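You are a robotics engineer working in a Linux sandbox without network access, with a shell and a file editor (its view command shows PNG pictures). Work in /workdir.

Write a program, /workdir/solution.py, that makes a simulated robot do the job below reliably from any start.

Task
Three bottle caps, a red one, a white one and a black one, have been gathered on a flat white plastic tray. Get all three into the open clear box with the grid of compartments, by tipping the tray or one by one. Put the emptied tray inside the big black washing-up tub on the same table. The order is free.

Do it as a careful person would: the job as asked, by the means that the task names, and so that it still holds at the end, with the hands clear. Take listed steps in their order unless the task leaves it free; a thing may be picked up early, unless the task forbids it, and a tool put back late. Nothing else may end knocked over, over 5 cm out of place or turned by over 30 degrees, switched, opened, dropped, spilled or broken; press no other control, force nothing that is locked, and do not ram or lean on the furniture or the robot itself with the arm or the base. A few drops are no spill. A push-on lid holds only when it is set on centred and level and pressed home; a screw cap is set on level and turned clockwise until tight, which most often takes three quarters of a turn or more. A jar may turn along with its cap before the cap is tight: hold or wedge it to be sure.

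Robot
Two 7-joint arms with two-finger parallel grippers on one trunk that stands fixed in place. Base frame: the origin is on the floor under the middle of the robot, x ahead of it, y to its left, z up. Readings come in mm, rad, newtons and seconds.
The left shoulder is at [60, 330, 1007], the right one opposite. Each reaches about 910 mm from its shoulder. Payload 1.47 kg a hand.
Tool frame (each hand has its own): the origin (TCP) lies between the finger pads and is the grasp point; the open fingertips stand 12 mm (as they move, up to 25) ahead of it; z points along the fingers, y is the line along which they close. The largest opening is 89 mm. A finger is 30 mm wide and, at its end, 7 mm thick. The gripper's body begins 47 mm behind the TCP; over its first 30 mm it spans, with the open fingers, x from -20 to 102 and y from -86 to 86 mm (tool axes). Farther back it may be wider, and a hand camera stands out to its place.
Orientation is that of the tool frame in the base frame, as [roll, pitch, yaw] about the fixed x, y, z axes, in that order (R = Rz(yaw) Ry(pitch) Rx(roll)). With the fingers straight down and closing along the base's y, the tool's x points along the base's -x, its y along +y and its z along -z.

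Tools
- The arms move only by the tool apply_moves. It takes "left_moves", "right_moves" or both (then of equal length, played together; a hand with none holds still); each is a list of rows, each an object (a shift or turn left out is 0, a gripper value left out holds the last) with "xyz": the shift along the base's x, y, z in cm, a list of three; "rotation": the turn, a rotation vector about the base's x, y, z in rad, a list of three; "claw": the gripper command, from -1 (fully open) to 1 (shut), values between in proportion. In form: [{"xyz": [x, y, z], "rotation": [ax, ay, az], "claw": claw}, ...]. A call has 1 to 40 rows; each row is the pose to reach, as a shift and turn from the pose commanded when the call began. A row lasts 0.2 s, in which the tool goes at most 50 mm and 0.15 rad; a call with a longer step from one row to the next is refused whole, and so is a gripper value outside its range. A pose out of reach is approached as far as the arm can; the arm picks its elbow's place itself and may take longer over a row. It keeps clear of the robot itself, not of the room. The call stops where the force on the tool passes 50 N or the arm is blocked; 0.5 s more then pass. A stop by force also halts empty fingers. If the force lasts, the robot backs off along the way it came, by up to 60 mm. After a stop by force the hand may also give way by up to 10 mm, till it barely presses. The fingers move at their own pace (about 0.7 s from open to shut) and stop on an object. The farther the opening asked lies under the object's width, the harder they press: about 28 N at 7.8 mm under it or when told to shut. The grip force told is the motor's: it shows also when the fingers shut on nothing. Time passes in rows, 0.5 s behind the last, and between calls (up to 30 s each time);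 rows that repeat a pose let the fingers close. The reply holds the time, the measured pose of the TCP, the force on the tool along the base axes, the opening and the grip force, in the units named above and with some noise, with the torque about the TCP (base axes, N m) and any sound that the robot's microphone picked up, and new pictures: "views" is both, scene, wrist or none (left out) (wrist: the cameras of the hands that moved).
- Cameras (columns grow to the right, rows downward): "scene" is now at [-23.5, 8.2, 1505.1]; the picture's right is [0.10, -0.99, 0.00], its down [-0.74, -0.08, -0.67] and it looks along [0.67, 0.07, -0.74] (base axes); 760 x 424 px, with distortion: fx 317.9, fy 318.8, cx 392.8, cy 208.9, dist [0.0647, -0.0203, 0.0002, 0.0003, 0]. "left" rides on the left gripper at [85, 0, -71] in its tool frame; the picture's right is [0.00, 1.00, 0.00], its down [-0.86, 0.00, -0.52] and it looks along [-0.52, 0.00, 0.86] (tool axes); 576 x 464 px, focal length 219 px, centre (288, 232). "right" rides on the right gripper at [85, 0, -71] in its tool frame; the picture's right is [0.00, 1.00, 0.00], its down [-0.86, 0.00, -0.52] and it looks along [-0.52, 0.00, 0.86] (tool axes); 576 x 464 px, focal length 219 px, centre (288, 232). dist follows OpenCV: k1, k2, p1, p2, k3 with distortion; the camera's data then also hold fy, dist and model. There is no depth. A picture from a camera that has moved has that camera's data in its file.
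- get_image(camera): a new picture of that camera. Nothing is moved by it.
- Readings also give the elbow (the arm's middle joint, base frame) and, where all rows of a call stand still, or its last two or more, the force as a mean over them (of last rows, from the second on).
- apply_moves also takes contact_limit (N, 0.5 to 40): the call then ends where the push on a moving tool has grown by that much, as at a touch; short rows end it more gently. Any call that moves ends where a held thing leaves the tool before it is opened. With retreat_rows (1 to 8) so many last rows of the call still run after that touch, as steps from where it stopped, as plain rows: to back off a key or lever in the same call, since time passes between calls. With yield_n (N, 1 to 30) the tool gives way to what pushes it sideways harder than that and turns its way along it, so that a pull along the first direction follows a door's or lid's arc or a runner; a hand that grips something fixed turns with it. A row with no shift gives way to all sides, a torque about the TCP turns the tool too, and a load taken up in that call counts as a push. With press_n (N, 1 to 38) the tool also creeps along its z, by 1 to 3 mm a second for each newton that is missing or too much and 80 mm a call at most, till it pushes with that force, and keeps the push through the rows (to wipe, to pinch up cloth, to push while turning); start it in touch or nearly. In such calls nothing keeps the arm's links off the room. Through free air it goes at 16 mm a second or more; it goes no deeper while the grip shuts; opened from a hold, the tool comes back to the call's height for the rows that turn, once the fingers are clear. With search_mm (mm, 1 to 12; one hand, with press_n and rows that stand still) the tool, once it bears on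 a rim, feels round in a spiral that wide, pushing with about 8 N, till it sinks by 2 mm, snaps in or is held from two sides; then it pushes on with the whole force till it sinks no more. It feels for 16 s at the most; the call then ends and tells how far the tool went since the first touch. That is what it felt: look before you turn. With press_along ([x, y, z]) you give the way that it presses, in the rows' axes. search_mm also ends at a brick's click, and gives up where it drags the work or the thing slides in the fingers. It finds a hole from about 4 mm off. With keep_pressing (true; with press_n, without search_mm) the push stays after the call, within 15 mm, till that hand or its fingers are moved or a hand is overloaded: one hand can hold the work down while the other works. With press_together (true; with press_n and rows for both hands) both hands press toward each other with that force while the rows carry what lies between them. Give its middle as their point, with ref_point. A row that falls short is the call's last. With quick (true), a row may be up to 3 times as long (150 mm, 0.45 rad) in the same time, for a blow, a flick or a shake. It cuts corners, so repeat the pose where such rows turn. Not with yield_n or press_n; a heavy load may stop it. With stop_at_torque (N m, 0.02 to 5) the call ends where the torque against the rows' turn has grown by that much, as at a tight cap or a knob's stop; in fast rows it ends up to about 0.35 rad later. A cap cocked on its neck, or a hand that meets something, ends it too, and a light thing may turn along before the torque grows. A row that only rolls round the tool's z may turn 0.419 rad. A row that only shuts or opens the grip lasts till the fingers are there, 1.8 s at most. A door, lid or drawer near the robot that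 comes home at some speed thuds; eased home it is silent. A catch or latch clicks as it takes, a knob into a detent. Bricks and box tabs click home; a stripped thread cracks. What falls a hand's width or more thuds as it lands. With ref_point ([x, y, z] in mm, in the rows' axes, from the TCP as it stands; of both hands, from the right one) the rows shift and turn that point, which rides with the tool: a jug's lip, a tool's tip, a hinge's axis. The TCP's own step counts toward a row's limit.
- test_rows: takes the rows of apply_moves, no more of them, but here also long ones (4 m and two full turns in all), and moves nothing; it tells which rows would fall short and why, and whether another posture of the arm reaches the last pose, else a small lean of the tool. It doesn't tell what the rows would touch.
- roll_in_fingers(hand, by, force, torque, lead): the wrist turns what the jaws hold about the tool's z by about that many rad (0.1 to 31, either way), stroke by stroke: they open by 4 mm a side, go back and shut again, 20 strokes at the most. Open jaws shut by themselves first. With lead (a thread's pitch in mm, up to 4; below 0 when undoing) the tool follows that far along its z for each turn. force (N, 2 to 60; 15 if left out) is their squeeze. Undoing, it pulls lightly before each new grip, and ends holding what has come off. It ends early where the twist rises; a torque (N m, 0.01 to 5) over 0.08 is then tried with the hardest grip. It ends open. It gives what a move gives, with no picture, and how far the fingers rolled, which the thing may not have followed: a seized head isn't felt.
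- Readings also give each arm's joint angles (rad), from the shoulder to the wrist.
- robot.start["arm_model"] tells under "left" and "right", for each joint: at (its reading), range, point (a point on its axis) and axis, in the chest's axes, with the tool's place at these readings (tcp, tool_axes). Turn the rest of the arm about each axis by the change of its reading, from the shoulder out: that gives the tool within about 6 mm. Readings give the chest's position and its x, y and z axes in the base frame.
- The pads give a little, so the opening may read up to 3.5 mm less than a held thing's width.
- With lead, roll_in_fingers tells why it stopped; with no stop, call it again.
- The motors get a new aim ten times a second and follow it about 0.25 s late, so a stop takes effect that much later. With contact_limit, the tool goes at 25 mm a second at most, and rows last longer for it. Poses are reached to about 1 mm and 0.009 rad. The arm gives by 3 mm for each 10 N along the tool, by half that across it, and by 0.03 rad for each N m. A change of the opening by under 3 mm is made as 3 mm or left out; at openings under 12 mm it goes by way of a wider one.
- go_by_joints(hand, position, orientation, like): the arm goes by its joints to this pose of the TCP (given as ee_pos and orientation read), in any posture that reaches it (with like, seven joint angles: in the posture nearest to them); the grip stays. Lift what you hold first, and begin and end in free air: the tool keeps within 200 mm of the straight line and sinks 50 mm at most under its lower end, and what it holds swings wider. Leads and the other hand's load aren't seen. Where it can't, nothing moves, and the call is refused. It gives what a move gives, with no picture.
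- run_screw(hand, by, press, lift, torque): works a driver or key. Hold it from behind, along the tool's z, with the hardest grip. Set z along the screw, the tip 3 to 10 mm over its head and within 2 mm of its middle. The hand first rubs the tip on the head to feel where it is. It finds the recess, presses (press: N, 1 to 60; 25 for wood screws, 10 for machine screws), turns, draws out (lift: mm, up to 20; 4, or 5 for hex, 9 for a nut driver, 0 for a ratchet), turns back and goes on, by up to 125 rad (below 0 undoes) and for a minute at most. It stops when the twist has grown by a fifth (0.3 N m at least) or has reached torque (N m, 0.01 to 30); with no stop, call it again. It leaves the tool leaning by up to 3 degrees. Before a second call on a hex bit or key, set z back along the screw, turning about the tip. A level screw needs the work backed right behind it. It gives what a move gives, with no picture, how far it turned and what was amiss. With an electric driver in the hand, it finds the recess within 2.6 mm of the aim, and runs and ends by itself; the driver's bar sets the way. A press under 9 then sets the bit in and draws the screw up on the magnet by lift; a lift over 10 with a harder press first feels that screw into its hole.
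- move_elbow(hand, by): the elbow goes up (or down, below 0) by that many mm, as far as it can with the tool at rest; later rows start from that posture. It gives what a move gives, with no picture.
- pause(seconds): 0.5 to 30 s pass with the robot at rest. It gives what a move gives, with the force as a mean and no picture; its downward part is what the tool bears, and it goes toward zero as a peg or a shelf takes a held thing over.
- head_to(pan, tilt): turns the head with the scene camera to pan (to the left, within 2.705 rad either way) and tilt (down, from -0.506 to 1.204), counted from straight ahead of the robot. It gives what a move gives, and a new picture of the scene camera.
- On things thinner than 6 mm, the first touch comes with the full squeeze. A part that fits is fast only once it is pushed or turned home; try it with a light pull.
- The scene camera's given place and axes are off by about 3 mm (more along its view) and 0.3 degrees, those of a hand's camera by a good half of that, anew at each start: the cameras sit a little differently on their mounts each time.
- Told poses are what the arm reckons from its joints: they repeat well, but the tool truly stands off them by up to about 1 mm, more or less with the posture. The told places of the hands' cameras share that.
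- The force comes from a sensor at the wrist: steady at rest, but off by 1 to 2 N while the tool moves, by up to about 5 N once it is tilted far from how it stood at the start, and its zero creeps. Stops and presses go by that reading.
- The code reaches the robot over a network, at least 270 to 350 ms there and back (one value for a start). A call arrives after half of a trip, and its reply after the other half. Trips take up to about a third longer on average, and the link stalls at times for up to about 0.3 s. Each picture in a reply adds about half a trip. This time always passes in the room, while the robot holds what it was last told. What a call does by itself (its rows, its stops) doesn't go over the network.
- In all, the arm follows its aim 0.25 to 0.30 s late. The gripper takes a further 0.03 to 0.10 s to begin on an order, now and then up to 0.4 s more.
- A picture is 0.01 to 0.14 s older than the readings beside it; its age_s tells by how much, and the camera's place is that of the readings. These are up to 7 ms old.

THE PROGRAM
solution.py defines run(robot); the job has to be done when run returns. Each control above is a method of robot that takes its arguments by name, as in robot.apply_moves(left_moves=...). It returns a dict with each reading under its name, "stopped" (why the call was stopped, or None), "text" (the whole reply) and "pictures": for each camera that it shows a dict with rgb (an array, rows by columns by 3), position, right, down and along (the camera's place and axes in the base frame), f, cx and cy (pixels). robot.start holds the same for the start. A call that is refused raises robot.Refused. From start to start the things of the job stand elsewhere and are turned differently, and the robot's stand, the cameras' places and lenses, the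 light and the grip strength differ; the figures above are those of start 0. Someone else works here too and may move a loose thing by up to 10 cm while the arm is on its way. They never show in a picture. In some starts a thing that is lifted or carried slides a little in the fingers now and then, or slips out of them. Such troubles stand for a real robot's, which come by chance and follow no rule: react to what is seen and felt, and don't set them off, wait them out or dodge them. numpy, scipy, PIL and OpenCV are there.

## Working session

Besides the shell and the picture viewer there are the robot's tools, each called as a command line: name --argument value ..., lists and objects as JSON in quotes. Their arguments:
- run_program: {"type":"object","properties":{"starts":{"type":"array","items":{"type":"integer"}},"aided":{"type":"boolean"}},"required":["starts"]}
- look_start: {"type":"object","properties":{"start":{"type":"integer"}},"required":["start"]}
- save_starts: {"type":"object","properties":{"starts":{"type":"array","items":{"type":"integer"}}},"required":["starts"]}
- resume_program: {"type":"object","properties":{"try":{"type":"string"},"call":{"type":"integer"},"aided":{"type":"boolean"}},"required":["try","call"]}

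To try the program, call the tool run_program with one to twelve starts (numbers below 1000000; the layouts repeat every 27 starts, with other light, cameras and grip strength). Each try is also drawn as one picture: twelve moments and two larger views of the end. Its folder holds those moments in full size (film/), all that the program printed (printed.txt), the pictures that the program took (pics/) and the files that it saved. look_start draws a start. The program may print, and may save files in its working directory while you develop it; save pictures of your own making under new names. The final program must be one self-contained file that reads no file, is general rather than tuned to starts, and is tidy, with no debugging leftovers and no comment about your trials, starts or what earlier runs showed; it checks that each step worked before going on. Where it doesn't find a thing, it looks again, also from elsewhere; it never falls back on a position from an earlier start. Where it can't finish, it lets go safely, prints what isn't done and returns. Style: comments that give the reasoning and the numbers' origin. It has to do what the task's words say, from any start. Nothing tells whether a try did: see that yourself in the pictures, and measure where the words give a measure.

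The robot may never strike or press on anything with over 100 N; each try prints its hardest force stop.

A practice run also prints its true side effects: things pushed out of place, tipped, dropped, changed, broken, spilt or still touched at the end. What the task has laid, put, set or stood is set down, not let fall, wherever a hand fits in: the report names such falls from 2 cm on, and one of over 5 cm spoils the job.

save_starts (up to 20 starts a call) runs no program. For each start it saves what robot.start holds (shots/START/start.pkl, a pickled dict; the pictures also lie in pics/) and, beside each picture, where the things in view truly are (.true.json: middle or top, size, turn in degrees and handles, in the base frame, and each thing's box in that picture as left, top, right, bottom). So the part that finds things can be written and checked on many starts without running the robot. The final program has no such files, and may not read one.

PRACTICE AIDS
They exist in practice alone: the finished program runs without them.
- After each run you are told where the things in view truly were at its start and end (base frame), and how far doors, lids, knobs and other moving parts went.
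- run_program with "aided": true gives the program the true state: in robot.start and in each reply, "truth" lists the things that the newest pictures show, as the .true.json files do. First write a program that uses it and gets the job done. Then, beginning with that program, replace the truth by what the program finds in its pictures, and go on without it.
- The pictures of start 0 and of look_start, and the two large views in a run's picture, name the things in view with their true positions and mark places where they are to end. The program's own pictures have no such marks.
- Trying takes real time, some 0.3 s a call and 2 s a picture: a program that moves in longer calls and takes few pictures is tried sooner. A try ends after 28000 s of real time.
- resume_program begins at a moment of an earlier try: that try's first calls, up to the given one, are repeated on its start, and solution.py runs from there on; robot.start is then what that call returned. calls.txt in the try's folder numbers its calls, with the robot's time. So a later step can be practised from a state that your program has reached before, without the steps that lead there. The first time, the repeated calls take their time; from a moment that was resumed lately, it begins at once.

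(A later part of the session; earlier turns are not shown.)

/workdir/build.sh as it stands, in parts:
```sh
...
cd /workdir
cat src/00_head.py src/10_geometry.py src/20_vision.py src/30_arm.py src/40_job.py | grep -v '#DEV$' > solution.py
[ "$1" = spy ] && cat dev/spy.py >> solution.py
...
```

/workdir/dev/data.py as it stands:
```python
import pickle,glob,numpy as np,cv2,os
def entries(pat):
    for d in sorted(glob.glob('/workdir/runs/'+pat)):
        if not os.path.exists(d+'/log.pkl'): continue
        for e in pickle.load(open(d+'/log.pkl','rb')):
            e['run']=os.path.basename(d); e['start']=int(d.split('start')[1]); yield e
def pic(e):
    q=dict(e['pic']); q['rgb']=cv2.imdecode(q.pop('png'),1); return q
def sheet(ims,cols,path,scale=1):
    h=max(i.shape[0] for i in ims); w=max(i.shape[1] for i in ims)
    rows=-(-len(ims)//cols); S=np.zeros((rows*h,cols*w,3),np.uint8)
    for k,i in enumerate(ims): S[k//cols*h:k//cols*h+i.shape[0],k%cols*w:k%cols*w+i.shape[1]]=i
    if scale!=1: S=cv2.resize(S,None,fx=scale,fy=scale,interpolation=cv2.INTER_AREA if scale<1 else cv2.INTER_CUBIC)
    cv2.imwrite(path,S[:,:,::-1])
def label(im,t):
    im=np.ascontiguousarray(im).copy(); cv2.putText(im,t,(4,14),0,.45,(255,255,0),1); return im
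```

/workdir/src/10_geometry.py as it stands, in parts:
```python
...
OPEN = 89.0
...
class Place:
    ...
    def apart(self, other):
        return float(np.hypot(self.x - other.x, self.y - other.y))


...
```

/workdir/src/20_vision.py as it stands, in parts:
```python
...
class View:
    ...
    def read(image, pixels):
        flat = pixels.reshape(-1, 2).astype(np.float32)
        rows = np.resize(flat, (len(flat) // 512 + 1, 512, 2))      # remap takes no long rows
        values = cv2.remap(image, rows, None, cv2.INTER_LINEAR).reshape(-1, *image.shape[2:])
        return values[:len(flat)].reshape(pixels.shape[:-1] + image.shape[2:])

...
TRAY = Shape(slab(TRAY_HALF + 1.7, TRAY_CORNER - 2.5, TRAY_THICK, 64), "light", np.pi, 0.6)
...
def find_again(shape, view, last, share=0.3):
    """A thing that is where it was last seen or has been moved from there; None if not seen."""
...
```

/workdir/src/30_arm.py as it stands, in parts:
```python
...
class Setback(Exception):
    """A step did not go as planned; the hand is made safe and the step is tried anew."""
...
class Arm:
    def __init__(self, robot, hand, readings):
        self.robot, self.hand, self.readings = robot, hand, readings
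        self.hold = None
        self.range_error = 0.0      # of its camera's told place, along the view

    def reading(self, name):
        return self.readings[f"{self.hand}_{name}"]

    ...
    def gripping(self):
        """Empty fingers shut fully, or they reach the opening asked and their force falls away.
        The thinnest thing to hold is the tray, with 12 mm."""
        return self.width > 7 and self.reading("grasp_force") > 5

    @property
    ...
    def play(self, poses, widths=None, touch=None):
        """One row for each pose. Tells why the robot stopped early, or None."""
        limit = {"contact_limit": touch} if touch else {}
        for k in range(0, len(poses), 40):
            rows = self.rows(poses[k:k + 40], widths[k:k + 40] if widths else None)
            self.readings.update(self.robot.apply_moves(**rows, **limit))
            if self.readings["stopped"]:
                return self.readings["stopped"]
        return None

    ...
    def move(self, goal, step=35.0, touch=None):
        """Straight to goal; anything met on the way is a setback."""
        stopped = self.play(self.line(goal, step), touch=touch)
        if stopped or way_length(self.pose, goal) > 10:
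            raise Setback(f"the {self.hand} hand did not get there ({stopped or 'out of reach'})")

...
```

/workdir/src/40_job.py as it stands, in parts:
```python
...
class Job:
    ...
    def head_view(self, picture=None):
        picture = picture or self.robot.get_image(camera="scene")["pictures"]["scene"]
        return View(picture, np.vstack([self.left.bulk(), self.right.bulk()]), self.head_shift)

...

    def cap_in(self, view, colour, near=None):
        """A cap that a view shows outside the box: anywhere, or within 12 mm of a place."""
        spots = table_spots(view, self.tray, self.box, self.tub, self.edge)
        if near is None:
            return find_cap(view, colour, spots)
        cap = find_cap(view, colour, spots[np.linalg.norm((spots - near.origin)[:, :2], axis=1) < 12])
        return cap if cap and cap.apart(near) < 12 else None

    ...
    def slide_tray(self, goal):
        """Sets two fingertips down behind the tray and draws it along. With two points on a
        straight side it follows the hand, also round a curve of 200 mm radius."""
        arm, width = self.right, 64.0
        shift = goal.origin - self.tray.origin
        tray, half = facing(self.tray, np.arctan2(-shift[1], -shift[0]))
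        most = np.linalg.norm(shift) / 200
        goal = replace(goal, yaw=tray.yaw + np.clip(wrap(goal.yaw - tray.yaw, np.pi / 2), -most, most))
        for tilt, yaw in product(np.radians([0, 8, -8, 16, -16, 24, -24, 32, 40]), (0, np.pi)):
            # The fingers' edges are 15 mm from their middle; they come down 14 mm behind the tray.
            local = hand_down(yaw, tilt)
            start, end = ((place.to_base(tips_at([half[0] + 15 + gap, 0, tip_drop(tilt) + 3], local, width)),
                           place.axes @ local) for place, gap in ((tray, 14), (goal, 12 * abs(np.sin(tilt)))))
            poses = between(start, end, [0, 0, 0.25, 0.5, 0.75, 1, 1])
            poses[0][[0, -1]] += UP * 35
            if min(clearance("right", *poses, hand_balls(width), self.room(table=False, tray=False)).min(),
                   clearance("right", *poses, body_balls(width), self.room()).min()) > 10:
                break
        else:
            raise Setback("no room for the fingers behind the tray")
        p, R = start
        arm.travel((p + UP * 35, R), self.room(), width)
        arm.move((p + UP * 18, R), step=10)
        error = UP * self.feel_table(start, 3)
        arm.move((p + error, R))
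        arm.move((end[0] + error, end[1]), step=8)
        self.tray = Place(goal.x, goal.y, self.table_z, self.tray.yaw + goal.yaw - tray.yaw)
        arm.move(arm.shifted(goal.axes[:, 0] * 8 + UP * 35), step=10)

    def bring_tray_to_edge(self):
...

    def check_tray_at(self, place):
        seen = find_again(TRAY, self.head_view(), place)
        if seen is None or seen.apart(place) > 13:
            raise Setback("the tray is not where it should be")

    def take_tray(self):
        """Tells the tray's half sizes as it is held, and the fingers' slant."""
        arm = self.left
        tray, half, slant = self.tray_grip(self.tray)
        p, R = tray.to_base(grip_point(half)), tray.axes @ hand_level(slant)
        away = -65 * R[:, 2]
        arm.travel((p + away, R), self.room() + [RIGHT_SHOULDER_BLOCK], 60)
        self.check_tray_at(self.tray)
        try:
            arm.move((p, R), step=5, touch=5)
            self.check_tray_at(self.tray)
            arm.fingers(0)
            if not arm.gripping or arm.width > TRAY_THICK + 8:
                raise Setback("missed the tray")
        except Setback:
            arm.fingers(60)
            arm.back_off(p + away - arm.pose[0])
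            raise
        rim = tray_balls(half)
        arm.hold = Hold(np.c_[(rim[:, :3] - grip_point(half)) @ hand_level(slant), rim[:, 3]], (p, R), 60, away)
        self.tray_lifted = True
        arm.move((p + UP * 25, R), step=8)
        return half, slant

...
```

View /workdir/runs/019_start124/film.png

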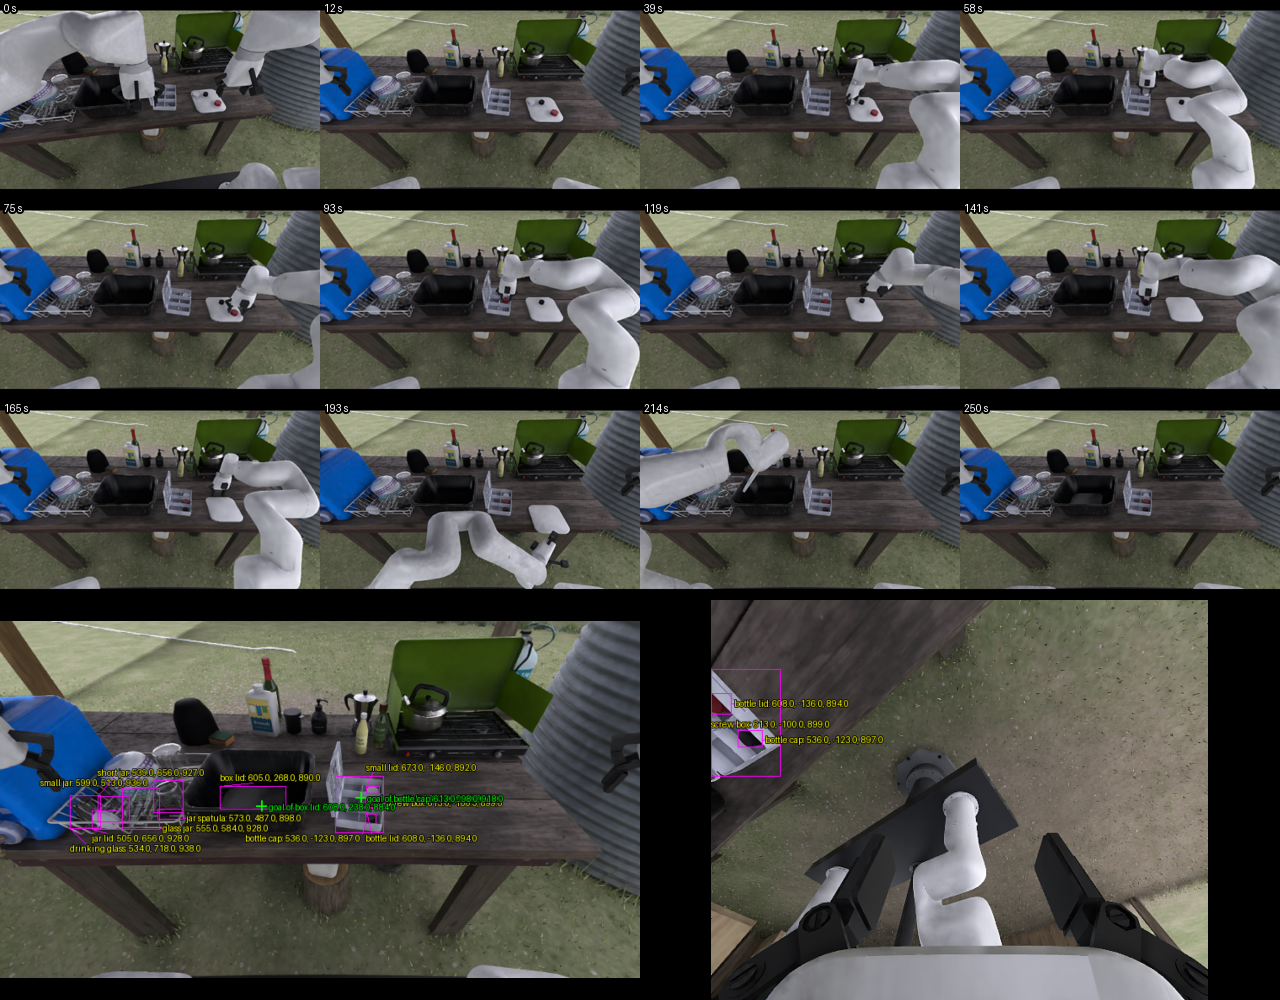

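```bash
cd /workdir && sed -n 18,72p runs/019_start124/log.txt | cut -c1-210
```

```text
20 move<travel<carry 48.0 r [610.5, -296.4, 986.7] [0.1, 0.2, -0.0, 1.7, 0.0, 1.2, -0.6] 44.9 16.4 [-0.1, -0.2, -0.1]  
21 move<travel<carry 51.4 r [680.7, -140.0, 974.0] [0.3, 0.7, -0.1, 1.1, 0.0, 1.4, 0.4] 44.9 16.1 [-0.1, 0.0, -0.3]  
22 picture right box_has_stayed<put_cap<move_cap
23 move<put_cap<move_cap 54.0 r [678.3, -140.2, 974.6] [0.3, 0.7, -0.1, 1.1, 0.0, 1.4, 0.4] 44.9 16.8 [-0.3, 0.0, -0.2]  
24 feel<put_cap<move_cap 58.2 r [679.0, -139.6, 933.5] [0.3, 0.7, -0.1, 1.2, 0.0, 1.3, 0.4] 44.9 16.2 [-0.2, 0.1, 0.7] stopped in row 16 (right hand): the force on the tool changed by as much as was asked; the 
25 move<put_cap<move_cap 59.5 r [678.7, -139.4, 935.7] [0.3, 0.7, -0.1, 1.2, 0.0, 1.3, 0.4] 44.9 16.5 [0.0, -0.1, 0.0]  
26 fingers<put_cap<move_cap 61.3 r [678.6, -139.5, 935.8] [0.3, 0.7, -0.1, 1.2, 0.0, 1.3, 0.4] 49.6 0.1 [0.1, 0.2, 0.0]  
27 move<put_cap<move_cap 63.1 r [679.0, -139.5, 975.4] [0.3, 0.7, -0.1, 1.1, 0.0, 1.4, 0.4] 49.6 0.1 [0.1, 0.0, -0.3]  
28 picture right put_cap<move_cap<move_caps
30 move<travel<take_cap 69.2 r [509.7, -420.4, 978.6] [0.1, -0.0, -0.2, 2.0, -0.0, 1.1, 0.1] 49.6 0.1 [-0.4, 0.2, -0.2]  
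31 fingers<travel<take_cap 70.7 r [509.8, -420.5, 978.6] [0.1, -0.0, -0.2, 2.0, -0.0, 1.1, 0.1] 63.6 0.1 [0.0, 0.1, -0.1]  
32 picture right take_cap<move_cap<move_caps
33 move<take_cap<move_cap 72.8 r [510.5, -420.6, 951.9] [0.1, -0.0, -0.2, 2.1, -0.0, 1.1, 0.1] 63.6 0.0 [0.2, 0.3, -0.2]  
34 move<take_cap<move_cap 75.3 r [509.9, -420.5, 921.8] [0.0, 0.0, -0.2, 2.2, 0.0, 1.0, 0.1] 63.6 0.1 [-0.2, 0.0, 0.2]  
35 picture right take_cap<move_cap<move_caps
36 fingers<take_cap<move_cap 78.2 r [509.9, -420.5, 922.0] [0.0, 0.0, -0.2, 2.2, 0.0, 1.0, 0.1] 41.5 16.1 [-0.1, 0.0, 0.2]  
37 move<take_cap<move_cap 80.1 r [509.3, -420.7, 979.2] [0.0, -0.0, -0.2, 2.1, -0.0, 1.1, 0.1] 41.5 16.8 [0.0, 0.1, -0.3]  
39 move<travel<carry 82.7 r [517.4, -392.1, 992.2] [0.1, -0.0, -0.2, 2.0, 0.0, 1.2, 0.0] 41.5 17.1 [-0.2, 0.0, -0.1]  
40 move<travel<carry 86.2 r [610.5, -128.8, 975.3] [0.3, 0.4, 0.0, 1.5, -0.0, 1.2, 0.5] 41.5 16.8 [-0.1, -0.1, 0.0]  
41 picture right box_has_stayed<put_cap<move_cap
42 move<put_cap<move_cap 88.6 r [608.1, -131.7, 974.4] [0.3, 0.4, 0.0, 1.5, -0.0, 1.2, 0.5] 41.5 16.9 [-0.3, -0.2, 0.2]  
43 feel<put_cap<move_cap 92.8 r [607.8, -131.6, 934.1] [0.3, 0.4, 0.0, 1.6, -0.0, 1.1, 0.5] 41.5 16.4 [0.2, 0.3, 0.5] stopped in row 16 (right hand): the force on the tool changed by as much as was asked; the c
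44 move<put_cap<move_cap 94.1 r [607.4, -132.3, 936.4] [0.3, 0.4, 0.0, 1.6, -0.0, 1.1, 0.5] 41.5 16.5 [-0.2, 0.0, 0.0]  
45 fingers<put_cap<move_cap 95.4 r [607.4, -132.3, 936.2] [0.3, 0.4, 0.0, 1.6, -0.0, 1.1, 0.5] 45.6 0.1 [-0.3, 0.0, 0.1]  
46 move<put_cap<move_cap 97.4 r [608.5, -131.3, 974.8] [0.3, 0.4, 0.0, 1.5, -0.0, 1.2, 0.5] 45.6 0.0 [-0.1, -0.2, 0.0]  
47 picture right put_cap<move_cap<move_caps
49 move<travel<take_cap 102.0 r [599.8, -373.2, 980.5] [0.0, 0.2, -0.1, 1.7, 0.0, 1.2, 0.0] 45.6 0.1 [-0.4, 0.5, 0.0]  
50 fingers<travel<take_cap 103.5 r [599.7, -373.2, 980.4] [0.0, 0.2, -0.1, 1.7, 0.0, 1.2, 0.0] 53.7 0.0 [-0.1, 0.1, 0.1]  
51 picture right take_cap<move_cap<move_caps
52 move<take_cap<move_cap 105.6 r [600.5, -373.2, 953.1] [0.0, 0.3, -0.1, 1.8, 0.0, 1.1, 0.0] 53.7 0.1 [-0.4, 0.2, 0.2]  
53 move<take_cap<move_cap 108.1 r [600.2, -374.0, 922.4] [0.0, 0.3, -0.1, 1.8, 0.0, 1.1, 0.0] 53.7 0.0 [-0.3, -0.2, 0.1]  
54 picture right take_cap<move_cap<move_caps
55 fingers<take_cap<move_cap 111.0 r [600.4, -374.0, 922.9] [0.0, 0.3, -0.1, 1.8, 0.0, 1.1, 0.0] 31.3 16.1 [0.0, -0.2, 0.3]  
56 move<take_cap<move_cap 113.0 r [600.7, -374.0, 980.6] [0.0, 0.2, -0.1, 1.7, 0.0, 1.2, 0.0] 24.8 0.1 [-0.1, 0.1, 0.2] stopped in row 5 (right hand): the held thing left the tool; the commanded pose is now the
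57 back_off<move_cap<move_caps 114.7 r [600.8, -374.1, 1010.6] [0.0, 0.2, -0.1, 1.6, 0.0, 1.3, 0.0] 24.8 0.1 [-0.1, -0.3, 0.1]  
59 move<travel<look_down_at 116.8 r [540.1, -369.6, 1028.1] [0.0, -0.2, -0.1, 2.2, -0.0, 0.9, 0.0] 24.8 0.0 [0.0, 0.2, -0.2]  
60 fingers<travel<look_down_at 118.7 r [540.5, -369.8, 1028.5] [0.0, -0.2, -0.1, 2.2, -0.0, 0.9, 0.0] 88.4 0.1 [0.2, 0.1, 0.0]  
61 picture right look_down_at<search_cap<move_cap
62 fingers<travel<take_cap 122.8 r [540.5, -369.8, 1028.5] [0.0, -0.2, -0.1, 2.2, -0.0, 0.9, 0.0] 53.7 0.0 [0.2, 0.0, 0.0]  
64 move<travel<take_cap 125.1 r [615.0, -378.9, 980.0] [0.0, 0.3, -0.1, 1.6, 0.0, 1.2, 0.0] 53.7 0.1 [-0.2, -0.3, 0.2]  
65 picture right take_cap<move_cap<move_caps
66 move<take_cap<move_cap 127.2 r [615.3, -380.8, 952.9] [0.0, 0.3, -0.1, 1.7, 0.1, 1.1, 0.0] 53.7 0.0 [-0.5, 0.3, 0.1]  
67 move<take_cap<move_cap 129.7 r [615.0, -380.1, 923.3] [0.0, 0.3, -0.1, 1.7, 0.0, 1.1, 0.0] 53.7 0.1 [0.3, -0.2, -0.1]  
68 picture right take_cap<move_cap<move_caps
69 fingers<take_cap<move_cap 132.5 r [615.0, -380.1, 923.6] [0.0, 0.3, -0.1, 1.7, 0.0, 1.1, 0.0] 31.3 16.5 [0.0, 0.0, 0.2]  
70 move<take_cap<move_cap 134.5 r [615.6, -380.0, 980.8] [0.0, 0.3, -0.1, 1.6, 0.0, 1.2, 0.0] 31.3 16.4 [-0.2, -0.3, 0.0]  
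72 move<travel<carry 138.2 r [539.0, -119.2, 974.9] [0.3, 0.2, 0.1, 1.8, -0.0, 1.2, 0.6] 31.3 16.6 [-0.1, -0.4, -0.2]  
73 picture right box_has_stayed<put_cap<move_cap
74 move<put_cap<move_cap 140.7 r [539.6, -123.1, 974.7] [0.3, 0.2, 0.1, 1.8, -0.0, 1.2, 0.6] 31.3 16.4 [-0.3, -0.1, 0.1]  
75 feel<put_cap<move_cap 144.8 r [539.2, -122.1, 931.7] [0.3, 0.2, 0.1, 1.9, -0.0, 1.0, 0.6] 31.3 15.9 [-0.1, 0.3, 0.3]  
76 fingers<put_cap<move_cap 146.3 r [539.1, -121.7, 931.5] [0.3, 0.2, 0.1, 1.9, -0.0, 1.0, 0.6] 35.7 0.1 [-0.2, -0.1, 0.2]  
77 move<put_cap<move_cap 148.4 r [539.1, -122.7, 975.5] [0.3, 0.2, 0.1, 1.8, -0.0, 1.2, 0.6] 35.7 0.1 [0.1, -0.2, -0.1]  
78 picture right put_cap<move_cap<move_caps
80 move<travel<look_down_at 152.2 r [475.3, -373.1, 1057.9] [0.1, -0.5, -0.2, 2.3, -0.1, 1.0, -0.0] 35.7 0.0 [0.1, 0.2, 0.0]  
81 fingers<travel<look_down_at 154.0 r [475.3, -373.1, 1057.8] [0.1, -0.5, -0.2, 2.3, -0.1, 1.0, -0.0] 88.7 0.1 [0.0, 0.0, -0.1]  
```

```bash
cd /workdir && sed -n 34,104p runs/019_start122/log.txt | cut -c1-200; cat /tmp/a8.py; cat /tmp/a5.py
```

```text
37 move<take_cap<move_cap 88.4 r [681.7, -246.9, 950.6] [0.2, 0.5, -0.0, 1.4, -0.0, 1.2, 0.5] 54.0 0.1 [0.1, 0.1, 0.2]  
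38 move<take_cap<move_cap 90.7 r [683.2, -247.0, 921.6] [0.2, 0.5, -0.0, 1.5, -0.0, 1.1, 0.5] 54.0 0.0 [0.3, 0.7, -0.2]  
39 picture right take_cap<move_cap<move_caps
40 fingers<take_cap<move_cap 93.4 r [683.4, -247.0, 922.3] [0.2, 0.5, -0.0, 1.5, -0.0, 1.1, 0.5] 41.0 16.4 [0.2, 0.4, 0.0]  
41 move<take_cap<move_cap 95.2 r [682.6, -246.9, 979.9] [0.2, 0.5, -0.0, 1.3, -0.0, 1.2, 0.5] 41.0 15.6 [0.4, 0.3, -0.1]  
43 move<travel<carry 100.0 r [608.2, -316.1, 1094.3] [-0.0, 0.1, -0.0, 1.6, 0.1, 1.3, -0.1] 34.6 0.0 [0.1, 0.5, 0.9] stopped in row 8 (right hand): the held thing left the tool; the commanded pose is 
44 back_off<move_cap<move_caps 101.7 r [608.5, -316.3, 1124.2] [-0.0, 0.1, -0.0, 1.4, 0.1, 1.4, -0.0] 34.6 0.1 [0.0, 0.5, 0.1]  
46 move<travel<look_down_at 104.0 r [547.2, -317.7, 1027.3] [0.0, -0.2, 0.0, 2.2, 0.0, 0.9, -0.0] 34.6 0.2 [0.0, 0.9, -0.3]  
47 fingers<travel<look_down_at 105.6 r [547.5, -317.9, 1027.6] [0.0, -0.2, 0.0, 2.2, 0.0, 0.9, -0.0] 88.9 0.0 [0.0, 0.8, -0.2]  
48 picture right look_down_at<search_cap<move_cap
49 fingers<travel<take_cap 110.3 r [547.5, -317.9, 1027.6] [0.0, -0.2, 0.0, 2.2, 0.0, 0.9, -0.0] 63.7 0.0 [0.1, 0.9, 0.0]  
51 move<travel<take_cap 113.1 r [633.5, -271.1, 979.3] [0.0, 0.3, 0.1, 1.6, 0.0, 1.1, -0.6] 63.7 0.2 [0.1, 0.3, 0.0]  
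52 picture right take_cap<move_cap<move_caps
53 move<take_cap<move_cap 115.1 r [633.0, -269.0, 952.4] [0.0, 0.3, 0.1, 1.7, 0.0, 1.1, -0.6] 63.7 0.0 [0.2, 0.5, 0.2]  
54 move<take_cap<move_cap 117.6 r [633.4, -270.3, 922.0] [0.0, 0.4, 0.1, 1.7, 0.0, 1.0, -0.6] 63.7 0.1 [0.2, 0.6, 0.3]  
55 picture right take_cap<move_cap<move_caps
56 fingers<take_cap<move_cap 120.3 r [633.3, -270.3, 922.2] [0.0, 0.4, 0.1, 1.7, 0.0, 1.0, -0.6] 40.3 17.1 [0.2, 0.6, 0.3]  
57 move<take_cap<move_cap 122.2 r [632.7, -269.1, 979.8] [0.0, 0.3, 0.1, 1.6, 0.0, 1.2, -0.6] 40.3 16.5 [0.1, 0.5, 0.2]  
59 move<travel<carry 126.8 r [648.3, -276.8, 1046.5] [-0.0, 0.3, 0.1, 1.4, 0.1, 1.3, -0.6] 40.3 17.1 [-0.2, 0.5, -0.7]  
60 move<travel<carry 128.6 r [655.8, -234.9, 1119.3] [0.0, 0.5, 0.1, 1.0, 0.2, 1.6, -0.4] 40.3 17.3 [-0.4, 0.6, 0.1]  
61 move<travel<carry 130.5 r [624.2, -170.5, 1142.6] [0.2, 0.5, 0.1, 0.9, -0.1, 1.7, -0.3] 40.3 16.9 [0.3, 0.4, 0.1]  
62 move<travel<carry 132.7 r [608.5, -73.0, 1093.5] [0.4, 0.5, 0.1, 1.0, -0.0, 1.6, 0.0] 40.3 16.3 [0.3, 0.3, 0.0]  
63 move<travel<carry 135.0 r [664.9, -32.4, 974.2] [0.4, 0.7, 0.1, 1.0, -0.1, 1.3, 0.1] 40.3 17.2 [0.3, 0.5, -0.1]  
64 picture right box_has_stayed<put_cap<move_cap
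65 move<put_cap<move_cap 137.4 r [664.8, -32.2, 975.7] [0.4, 0.7, 0.1, 1.0, -0.1, 1.3, 0.1] 40.3 16.8 [0.1, 0.4, -0.1]  
66 feel<put_cap<move_cap 141.4 r [665.3, -32.3, 932.3] [0.4, 0.7, 0.1, 1.1, -0.1, 1.2, 0.1] 40.3 16.9 [0.1, 0.5, -0.1]  
67 fingers<put_cap<move_cap 142.9 r [665.4, -32.3, 932.7] [0.4, 0.7, 0.1, 1.1, -0.1, 1.2, 0.1] 45.7 0.0 [0.3, 0.6, 0.1]  
68 move<put_cap<move_cap 145.0 r [663.8, -31.7, 974.8] [0.4, 0.7, 0.1, 1.0, -0.1, 1.3, 0.1] 45.7 0.0 [0.4, 0.2, 0.0]  
69 picture right put_cap<move_cap<move_caps
71 move<travel<take_cap 151.6 r [578.8, -139.0, 1093.4] [0.3, 0.1, 0.0, 1.6, -0.1, 1.2, 0.2] 45.7 0.1 [0.4, 0.5, -0.4]  
72 move<travel<take_cap 153.2 r [562.4, -224.0, 1075.5] [0.2, -0.1, -0.0, 1.9, 0.0, 1.1, 0.1] 45.7 0.0 [0.2, 0.8, 0.4]  
73 move<travel<take_cap 155.4 r [641.2, -326.7, 995.0] [0.1, 0.2, -0.1, 1.8, -0.0, 0.9, 0.0] 45.7 0.1 [0.4, 0.7, 0.1]  
74 move<travel<take_cap 156.9 r [696.9, -317.3, 980.6] [0.1, 0.4, -0.1, 1.6, 0.0, 0.9, -0.0] 45.7 0.1 [0.3, 0.9, 0.0]  
75 fingers<travel<take_cap 158.4 r [696.6, -317.4, 980.4] [0.1, 0.4, -0.1, 1.6, 0.0, 0.9, -0.0] 53.6 0.0 [0.4, 0.8, -0.1]  
76 picture right take_cap<move_cap<move_caps
77 move<take_cap<move_cap 160.4 r [697.5, -318.6, 952.2] [0.1, 0.4, -0.1, 1.7, 0.0, 0.8, -0.0] 53.6 0.0 [0.3, 0.8, -0.1]  
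78 move<take_cap<move_cap 162.7 r [698.1, -318.6, 923.2] [0.1, 0.4, -0.1, 1.7, 0.1, 0.7, -0.0] 53.6 0.0 [0.6, 0.7, 0.1]  
79 picture right take_cap<move_cap<move_caps
80 fingers<take_cap<move_cap 165.5 r [697.9, -318.6, 923.0] [0.1, 0.4, -0.1, 1.7, 0.1, 0.7, -0.0] 31.7 17.2 [0.5, 0.8, 0.2]  
81 move<take_cap<move_cap 167.4 r [697.8, -318.4, 981.1] [0.1, 0.4, -0.1, 1.6, 0.0, 0.9, -0.0] 31.7 0.3 [0.5, 0.9, -0.2]  
82 back_off<move_cap<move_caps 171.3 r [698.2, -318.5, 1010.9] [0.1, 0.3, -0.1, 1.6, 0.0, 1.0, -0.0] 31.7 16.7 [0.5, 0.7, -0.2]  
84 move<travel<carry 173.4 r [697.4, -319.0, 947.1] [0.1, 0.4, -0.1, 1.7, 0.0, 0.8, -0.0] 31.7 16.7 [0.7, 0.7, 0.2]  
85 feel<let_go<move_cap 176.5 r [697.6, -318.6, 923.4] [0.1, 0.4, -0.1, 1.7, 0.1, 0.7, -0.0] 31.7 17.3 [0.3, 0.6, 0.6] stopped in row 12 (right hand): the force on the tool changed by as much as was a
86 fingers<let_go<move_cap 178.0 r [697.7, -318.6, 923.3] [0.1, 0.4, -0.1, 1.7, 0.1, 0.7, -0.0] 54.0 0.0 [0.5, 0.6, -0.1]  
87 back_off<let_go<move_cap 180.3 r [697.3, -318.8, 981.1] [0.1, 0.4, -0.1, 1.6, 0.0, 0.9, -0.0] 54.0 0.1 [0.4, 0.8, -0.3]  
89 move<travel<look_down_at 182.3 r [636.9, -320.2, 1028.6] [0.1, 0.1, -0.1, 1.8, 0.0, 0.9, -0.0] 54.0 0.1 [0.6, 0.6, 0.0]  
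90 fingers<travel<look_down_at 183.9 r [637.2, -320.2, 1028.5] [0.1, 0.1, -0.1, 1.8, 0.0, 0.9, -0.0] 88.9 0.0 [0.7, 0.6, 0.1]  
91 picture right look_down_at<search_cap<move_cap
92 fingers<travel<take_cap 189.4 r [637.2, -320.2, 1028.5] [0.1, 0.1, -0.1, 1.8, 0.0, 0.9, -0.0] 54.0 0.0 [0.6, 0.7, 0.1]  
94 move<travel<take_cap 191.4 r [697.3, -316.5, 980.6] [0.1, 0.4, -0.1, 1.6, 0.0, 0.9, -0.0] 54.0 0.0 [0.3, 0.7, 0.2]  
95 picture right take_cap<move_cap<move_caps
96 move<take_cap<move_cap 193.5 r [697.6, -317.9, 951.8] [0.1, 0.4, -0.1, 1.7, 0.0, 0.8, 0.0] 54.0 0.1 [0.4, 0.4, -0.1]  
97 move<take_cap<move_cap 195.8 r [698.1, -317.4, 922.8] [0.1, 0.4, -0.1, 1.7, 0.1, 0.7, -0.0] 54.0 0.1 [0.3, 0.6, 0.1]  
98 picture right take_cap<move_cap<move_caps
99 fingers<take_cap<move_cap 198.6 r [698.2, -317.4, 923.2] [0.1, 0.4, -0.1, 1.7, 0.1, 0.7, -0.0] 31.7 16.8 [0.2, 0.7, -0.1]  
100 move<take_cap<move_cap 200.4 r [697.3, -317.1, 980.5] [0.1, 0.4, -0.1, 1.6, 0.0, 0.9, -0.0] 31.7 16.6 [0.4, 0.5, -0.3]  
102 move<travel<carry 207.6 r [658.6, -207.1, 1155.0] [0.1, 0.2, 0.0, 1.3, 0.2, 1.3, -0.2] 31.7 16.6 [-0.2, 1.0, 0.6]  
103 move<travel<carry 209.4 r [610.8, -159.0, 1117.1] [0.2, 0.1, 0.1, 1.6, 0.1, 1.1, -0.1] 31.7 16.5 [0.1, 0.5, 0.2]  
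104 move<travel<carry 211.9 r [649.6, -24.9, 1033.7] [0.4, 0.4, 0.1, 1.4, -0.2, 1.0, 0.3] 31.7 16.7 [0.2, 1.0, 0.1]  
105 move<travel<carry 213.9 r [723.4, -4.4, 976.1] [0.4, 0.8, 0.2, 0.9, -0.1, 1.1, 0.1] 31.7 16.3 [0.3, 0.8, 0.3]  
106 picture right box_has_stayed<put_cap<move_cap
107 move<put_cap<move_cap 216.3 r [724.3, -1.0, 974.3] [0.4, 0.8, 0.1, 0.9, -0.1, 1.1, 0.1] 31.7 16.7 [-0.2, 0.6, 0.1]  
108 feel<put_cap<move_cap 220.0 r [724.9, -0.5, 936.4] [0.4, 0.8, 0.1, 1.0, -0.1, 1.0, 0.1] 31.7 16.9 [0.1, 0.7, 0.1]  
109 fingers<put_cap<move_cap 221.5 r [724.8, -0.2, 936.4] [0.4, 0.8, 0.1, 1.0, -0.1, 1.0, 0.1] 36.0 0.1 [0.2, 0.7, 0.4]  
110 move<put_cap<move_cap 223.4 r [723.8, -0.5, 974.8] [0.4, 0.8, 0.1, 0.9, -0.1, 1.1, 0.1] 36.0 0.1 [0.1, 0.9, 0.2]  
111 picture right put_cap<move_cap<move_caps
113 move<travel<look_down_at 227.0 r [618.2, -87.8, 1043.2] [0.3, 0.2, 0.1, 1.6, -0.1, 1.0, 0.4] 36.0 0.1 [0.3, 0.8, 0.1]  
114 move<travel<look_down_at 228.4 r [593.5, -113.4, 1040.5] [0.3, 0.2, 0.1, 1.7, -0.0, 1.1, 0.4] 36.0 0.0 [0.1, 0.6, 0.3]  
115 move<travel<look_down_at 230.1 r [559.8, -183.5, 1079.1] [0.3, 0.0, 0.0, 1.8, -0.1, 1.2, 0.3] 36.0 0.0 [0.3, 0.3, 0.0]  
116 move<travel<look_down_at 232.2 r [579.0, -318.3, 1058.2] [0.1, -0.1, -0.1, 2.0, -0.0, 1.0, 0.0] 36.0 0.1 [0.2, 0.7, 0.0]  
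117 fingers<travel<look_down_at 233.9 r [578.9, -317.9, 1058.2] [0.1, -0.1, -0.1, 2.0, -0.0, 1.0, 0.0] 88.9 0.0 [0.3, 0.8, 0.0]  
# the look after each release
import sys; sys.path.insert(0,'/workdir/dev')
from data import *
ims=[label(pic(e)['rgb'][120:400,148:428],f"{e['start']} {e['n']}") for pat in sys.argv[1:] for e in entries(pat) if e['why'][0]=='put_cap']
sheet(ims,6,'/tmp/o.png')
import sys; sys.path.insert(0,'/workdir/dev')
from vt import *
want=eval(sys.argv[1])
E={(e['start'],e['n']):e for pat in sys.argv[2:] for e in entries(pat) if e['cam']!='left'}
ims=[]
for k in want:
    e=E[k]; v=view(e); im=pic(e)['rgb'].copy(); im[v.open<.5,2]=200
    ims.append(label(im,str(k)))
sheet(ims,4,'/tmp/o.png',.75)
```

```bash
cd /workdir && for f in runs/01[0-9]_start*/printed.txt; do n=$(grep -v "^Done\|^cpu" $f | cut -c1-70 | tr '\n' ';'); [ -n "$n" ] && echo "$(dirname $f | cut -d/ -f2): $n"; done | cut -c1-330; ls runs | wc -l; python3 /tmp/a8.py 'runs/019*' 2>&1 | tail -3; sed -n 1,40p dev/data.py
```

```text
011_start1:    cap white {'name': 'small lid', 'centre': [606.0, -28.0, 897.0], 's;   cap red {'name': 'bottle lid', 'centre': [649.0, 22.0, 895.0], 'siz;   cap black {'name': 'bottle cap', 'centre': [695.0, 87.0, 896.0], 's;{'name': 'box lid', 'centre': [655.0, 418.0, 890.0], 'size': [184.0, 2;done;
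011_start11:    cap white {'name': 'small lid', 'centre': [713.0, -260.0, 893.0], ';   cap red {'name': 'bottle lid', 'centre': [709.0, -188.0, 895.0], 's;   cap black {'name': 'bottle cap', 'centre': [704.0, -116.0, 898.0], ;{'name': 'box lid', 'centre': [609.0, 224.0, 890.0], 'size': [184.0, 2;done;
011_start14:    cap white {'name': 'small lid', 'centre': [663.0, -32.0, 894.0], 's;   cap red {'name': 'bottle lid', 'centre': [591.0, -69.0, 896.0], 'si;   cap black {'name': 'bottle cap', 'centre': [731.0, -3.0, 897.0], 's;{'name': 'box lid', 'centre': [705.0, 318.0, 890.0], 'size': [184.0, 2;done;
011_start2:    cap white {'name': 'small lid', 'centre': [618.0, -6.0, 892.0], 'si;   cap red {'name': 'bottle lid', 'centre': [613.0, -70.0, 898.0], 'si;   cap black {'name': 'bottle cap', 'centre': [616.0, 57.0, 896.0], 's;{'name': 'box lid', 'centre': [655.0, 368.0, 890.0], 'size': [184.0, 2;done;
011_start22:    cap white {'name': 'small lid', 'centre': [743.0, -83.0, 894.0], 's;   cap red {'name': 'bottle lid', 'centre': [791.0, -120.0, 898.0], 's;   cap black {'name': 'bottle cap', 'centre': [687.0, -141.0, 900.0], ;{'name': 'box lid', 'centre': [706.0, 219.0, 890.0], 'size': [184.0, 2;done;
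011_start26:    cap white {'name': 'small lid', 'centre': [701.0, -8.0, 895.0], 'si;   cap red {'name': 'bottle lid', 'centre': [752.0, -41.0, 898.0], 'si;   cap black {'name': 'bottle cap', 'centre': [828.0, -67.0, 896.0], ';{'name': 'box lid', 'centre': [705.0, 317.0, 890.0], 'size': [184.0, 2;done;
011_start4:    cap white {'name': 'small lid', 'centre': [705.0, -8.0, 896.0], 'si;missed the red cap; trying again;   cap red {'name': 'bottle lid', 'centre': [650.0, 109.0, 898.0], 'si;   cap black {'name': 'bottle cap', 'centre': [672.0, 63.0, 896.0], 's;{'name': 'box lid', 'centre': [656.0, 419.0, 890.0], 'size': [184.0, 2;d
011_start7:    cap white {'name': 'small lid', 'centre': [711.0, -12.0, 895.0], 's;   cap red {'name': 'bottle lid', 'centre': [768.0, 19.0, 895.0], 'siz;the right hand did not get there (stopped in row 4 (right hand): the h;   cap black {'name': 'bottle cap', 'centre': [660.0, -202.0, 902.0], ;   cap black {'name': 'bottle cap'
013_start100: no clear way for the left hand;no clear way for the left hand;no clear way for the left hand;no clear way for the left hand;NOT DONE: the tray was not seen lying in the tub;
013_start102: the tray is not where it was;the tray is not where it was;stopped: the tray is not where it was;NOT DONE: the white cap was not seen in the box; the red cap was not s;
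013_start103: the right hand did not get there (stopped in row 6 (right hand): the h;no clear way for the right hand;the right hand did not get there (stopped in row 5 (right hand): the f;the right hand did not get there (stopped in row 5 (right hand): the f;the right hand did not get there (stopped in row 5 (right hand): the f;
014_start54: white tray [612.0, -265.0, 915.0] 90;no clear way for the right hand;black table [652.0, -256.0, 902.0] 0;red table [536.0, -448.0, 890.0] 180;white table [627.0, -463.0, 888.0] 180;black table [618.0, -428.0, 890.0] 0;white table [737.0, -423.0, 888.0] 180;
014_start56: white tray [567.0, -279.0, 900.0] 180;white tray [644.0, -232.0, 900.0] 180;black table [726.0, -445.0, 890.0] 0;the right hand did not get there (stopped in row 3 (right hand): the h;white table [726.0, -434.0, 897.0] 152;white table [726.0, -434.0, 897.0] 153;
014_start59: no clear way for the right hand;the right hand did not get there (stopped in row 12 (right hand): the ;no clear way for the right hand;red table [605.0, -421.0, 948.0] 65;white table [541.0, -253.0, 900.0] 0;black table [600.0, -270.0, 902.0] 0;white table [541.0, -253.0, 900.0] 0;
015_start57: black tray [599.0, -261.0, 902.0] 180;no clear way for the right hand;no clear way for the right hand;no clear way for the right hand;no clear way for the right hand;white table [686.0, -442.0, 948.0] 70;
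015_start81: the right hand did not get there (stopped in row 4 (right hand): the h;the right hand did not get there (stopped in row 3 (right hand): the h;black tray [605.0, -262.0, 902.0] 0;no clear way for the right hand;no clear way for the right hand;white table [617.0, -437.0, 888.0] 180;
016_start102: the white cap has been moved;
016_start103: the right hand did not get there (stopped in row 7 (right hand): the h;the black cap has been moved;
017_start101: the black cap has been moved;
018_start108: the white cap has been moved;
018_start113: something is under the fingers;
018_start114: missed the red cap;
018_start117: the white cap has been moved;the white cap has been moved;the white cap has been moved;the white cap has been moved;
018_start120: the black cap is not seen in its compartment;
019_start122: the right hand did not get there (stopped in row 8 (right hand): the h;the right hand has lost its load;
019_start124: the right hand did not get there (stopped in row 5 (right hand): the h;
019_start129: the right hand did not get there (stopped in row 5 (right hand): the h;
019_start130: the right hand did not get there (stopped in row 5 (right hand): the h;
73
  File "/workdir/dev/data.py", line 10, in sheet
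    h=max(i.shape[0] for i in ims); w=max(i.shape[1] for i in ims)
ValueError: max() iterable argument is empty
import pickle,glob,numpy as np,cv2,os
def entries(pat):
    for d in sorted(glob.glob('/workdir/runs/'+pat)):
        if not os.path.exists(d+'/log.pkl'): continue
        for e in pickle.load(open(d+'/log.pkl','rb')):
            e['run']=os.path.basename(d); e['start']=int(d.split('start')[1]); yield e
def pic(e):
    q=dict(e['pic']); q['rgb']=cv2.imdecode(q.pop('png'),1); return q
def sheet(ims,cols,path,scale=1):
    h=max(i.shape[0] for i in ims); w=max(i.shape[1] for i in ims)
    rows=-(-len(ims)//cols); S=np.zeros((rows*h,cols*w,3),np.uint8)
    for k,i in enumerate(ims): S[k//cols*h:k//cols*h+i.shape[0],k%cols*w:k%cols*w+i.shape[1]]=i
    if scale!=1: S=cv2.resize(S,None,fx=scale,fy=scale,interpolation=cv2.INTER_AREA if scale<1 else cv2.INTER_CUBIC)
    cv2.imwrite(path,S[:,:,::-1])
def label(im,t):
    im=np.ascontiguousarray(im).copy(); cv2.putText(im,t,(4,14),0,.45,(255,255,0),1); return im
```

```bash
cd /workdir && python3 - <<'E'
import re
p='src/30_arm.py'; s=open(p).read()
s=s.replace("""        self.hold = None
        self.range_error""","""        self.hold = None
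        self.asked = OPEN           # the opening last asked for
        self.range_error""")
s=s.replace('''        """Empty fingers shut fully, or they reach the opening asked and their force falls away.
        The thinnest thing to hold is the tray, with 12 mm."""
        return self.width > 7 and self.reading("grasp_force") > 5
''','''        """Empty fingers shut fully, or they reach the opening asked and their force falls away.
        The force alone also dips while a thing slides. The thinnest thing to hold is 12 mm."""
        return self.width > 7 and (self.width > self.asked + 3 or self.reading("grasp_force") > 5)
''')
s=s.replace('''        limit = {"contact_limit": touch} if touch else {}
''','''        limit = {"contact_limit": touch} if touch else {}
        self.asked = widths[-1] if widths else self.asked
''')
open(p,'w').write(s)
p='src/40_job.py'; s=open(p).read()
s=s.replace('''        arm.move((p + error, R))
        arm.move((end[0] + error, end[1]), step=8)
''','''        arm.move((p + error, R))
        if self.tray_has_moved():
            raise Setback("the tray has been moved")
        arm.move((end[0] + error, end[1]), step=8)
''')
old=s[s.index("    def check_tray_at"):s.index("    def take_tray")]
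s=s.replace(old,'')
s=s.replace('''    def cap_in(self, view''','''    def tray_has_moved(self):
        """By the head camera, which is good to about 10 mm. None if the arms hide the tray."""
        seen = find_again(TRAY, self.head_view(), self.tray)
        return seen and seen.apart(self.tray) > 13

    def cap_in(self, view''')
open(p,'w').write(s)
E
grep -n "check_tray_at" src/*.py; python3 /tmp/a8.py '019*' && echo ok
```

```text
src/40_job.py:542:        self.check_tray_at(self.tray)
src/40_job.py:545:            self.check_tray_at(self.tray)
ok
```

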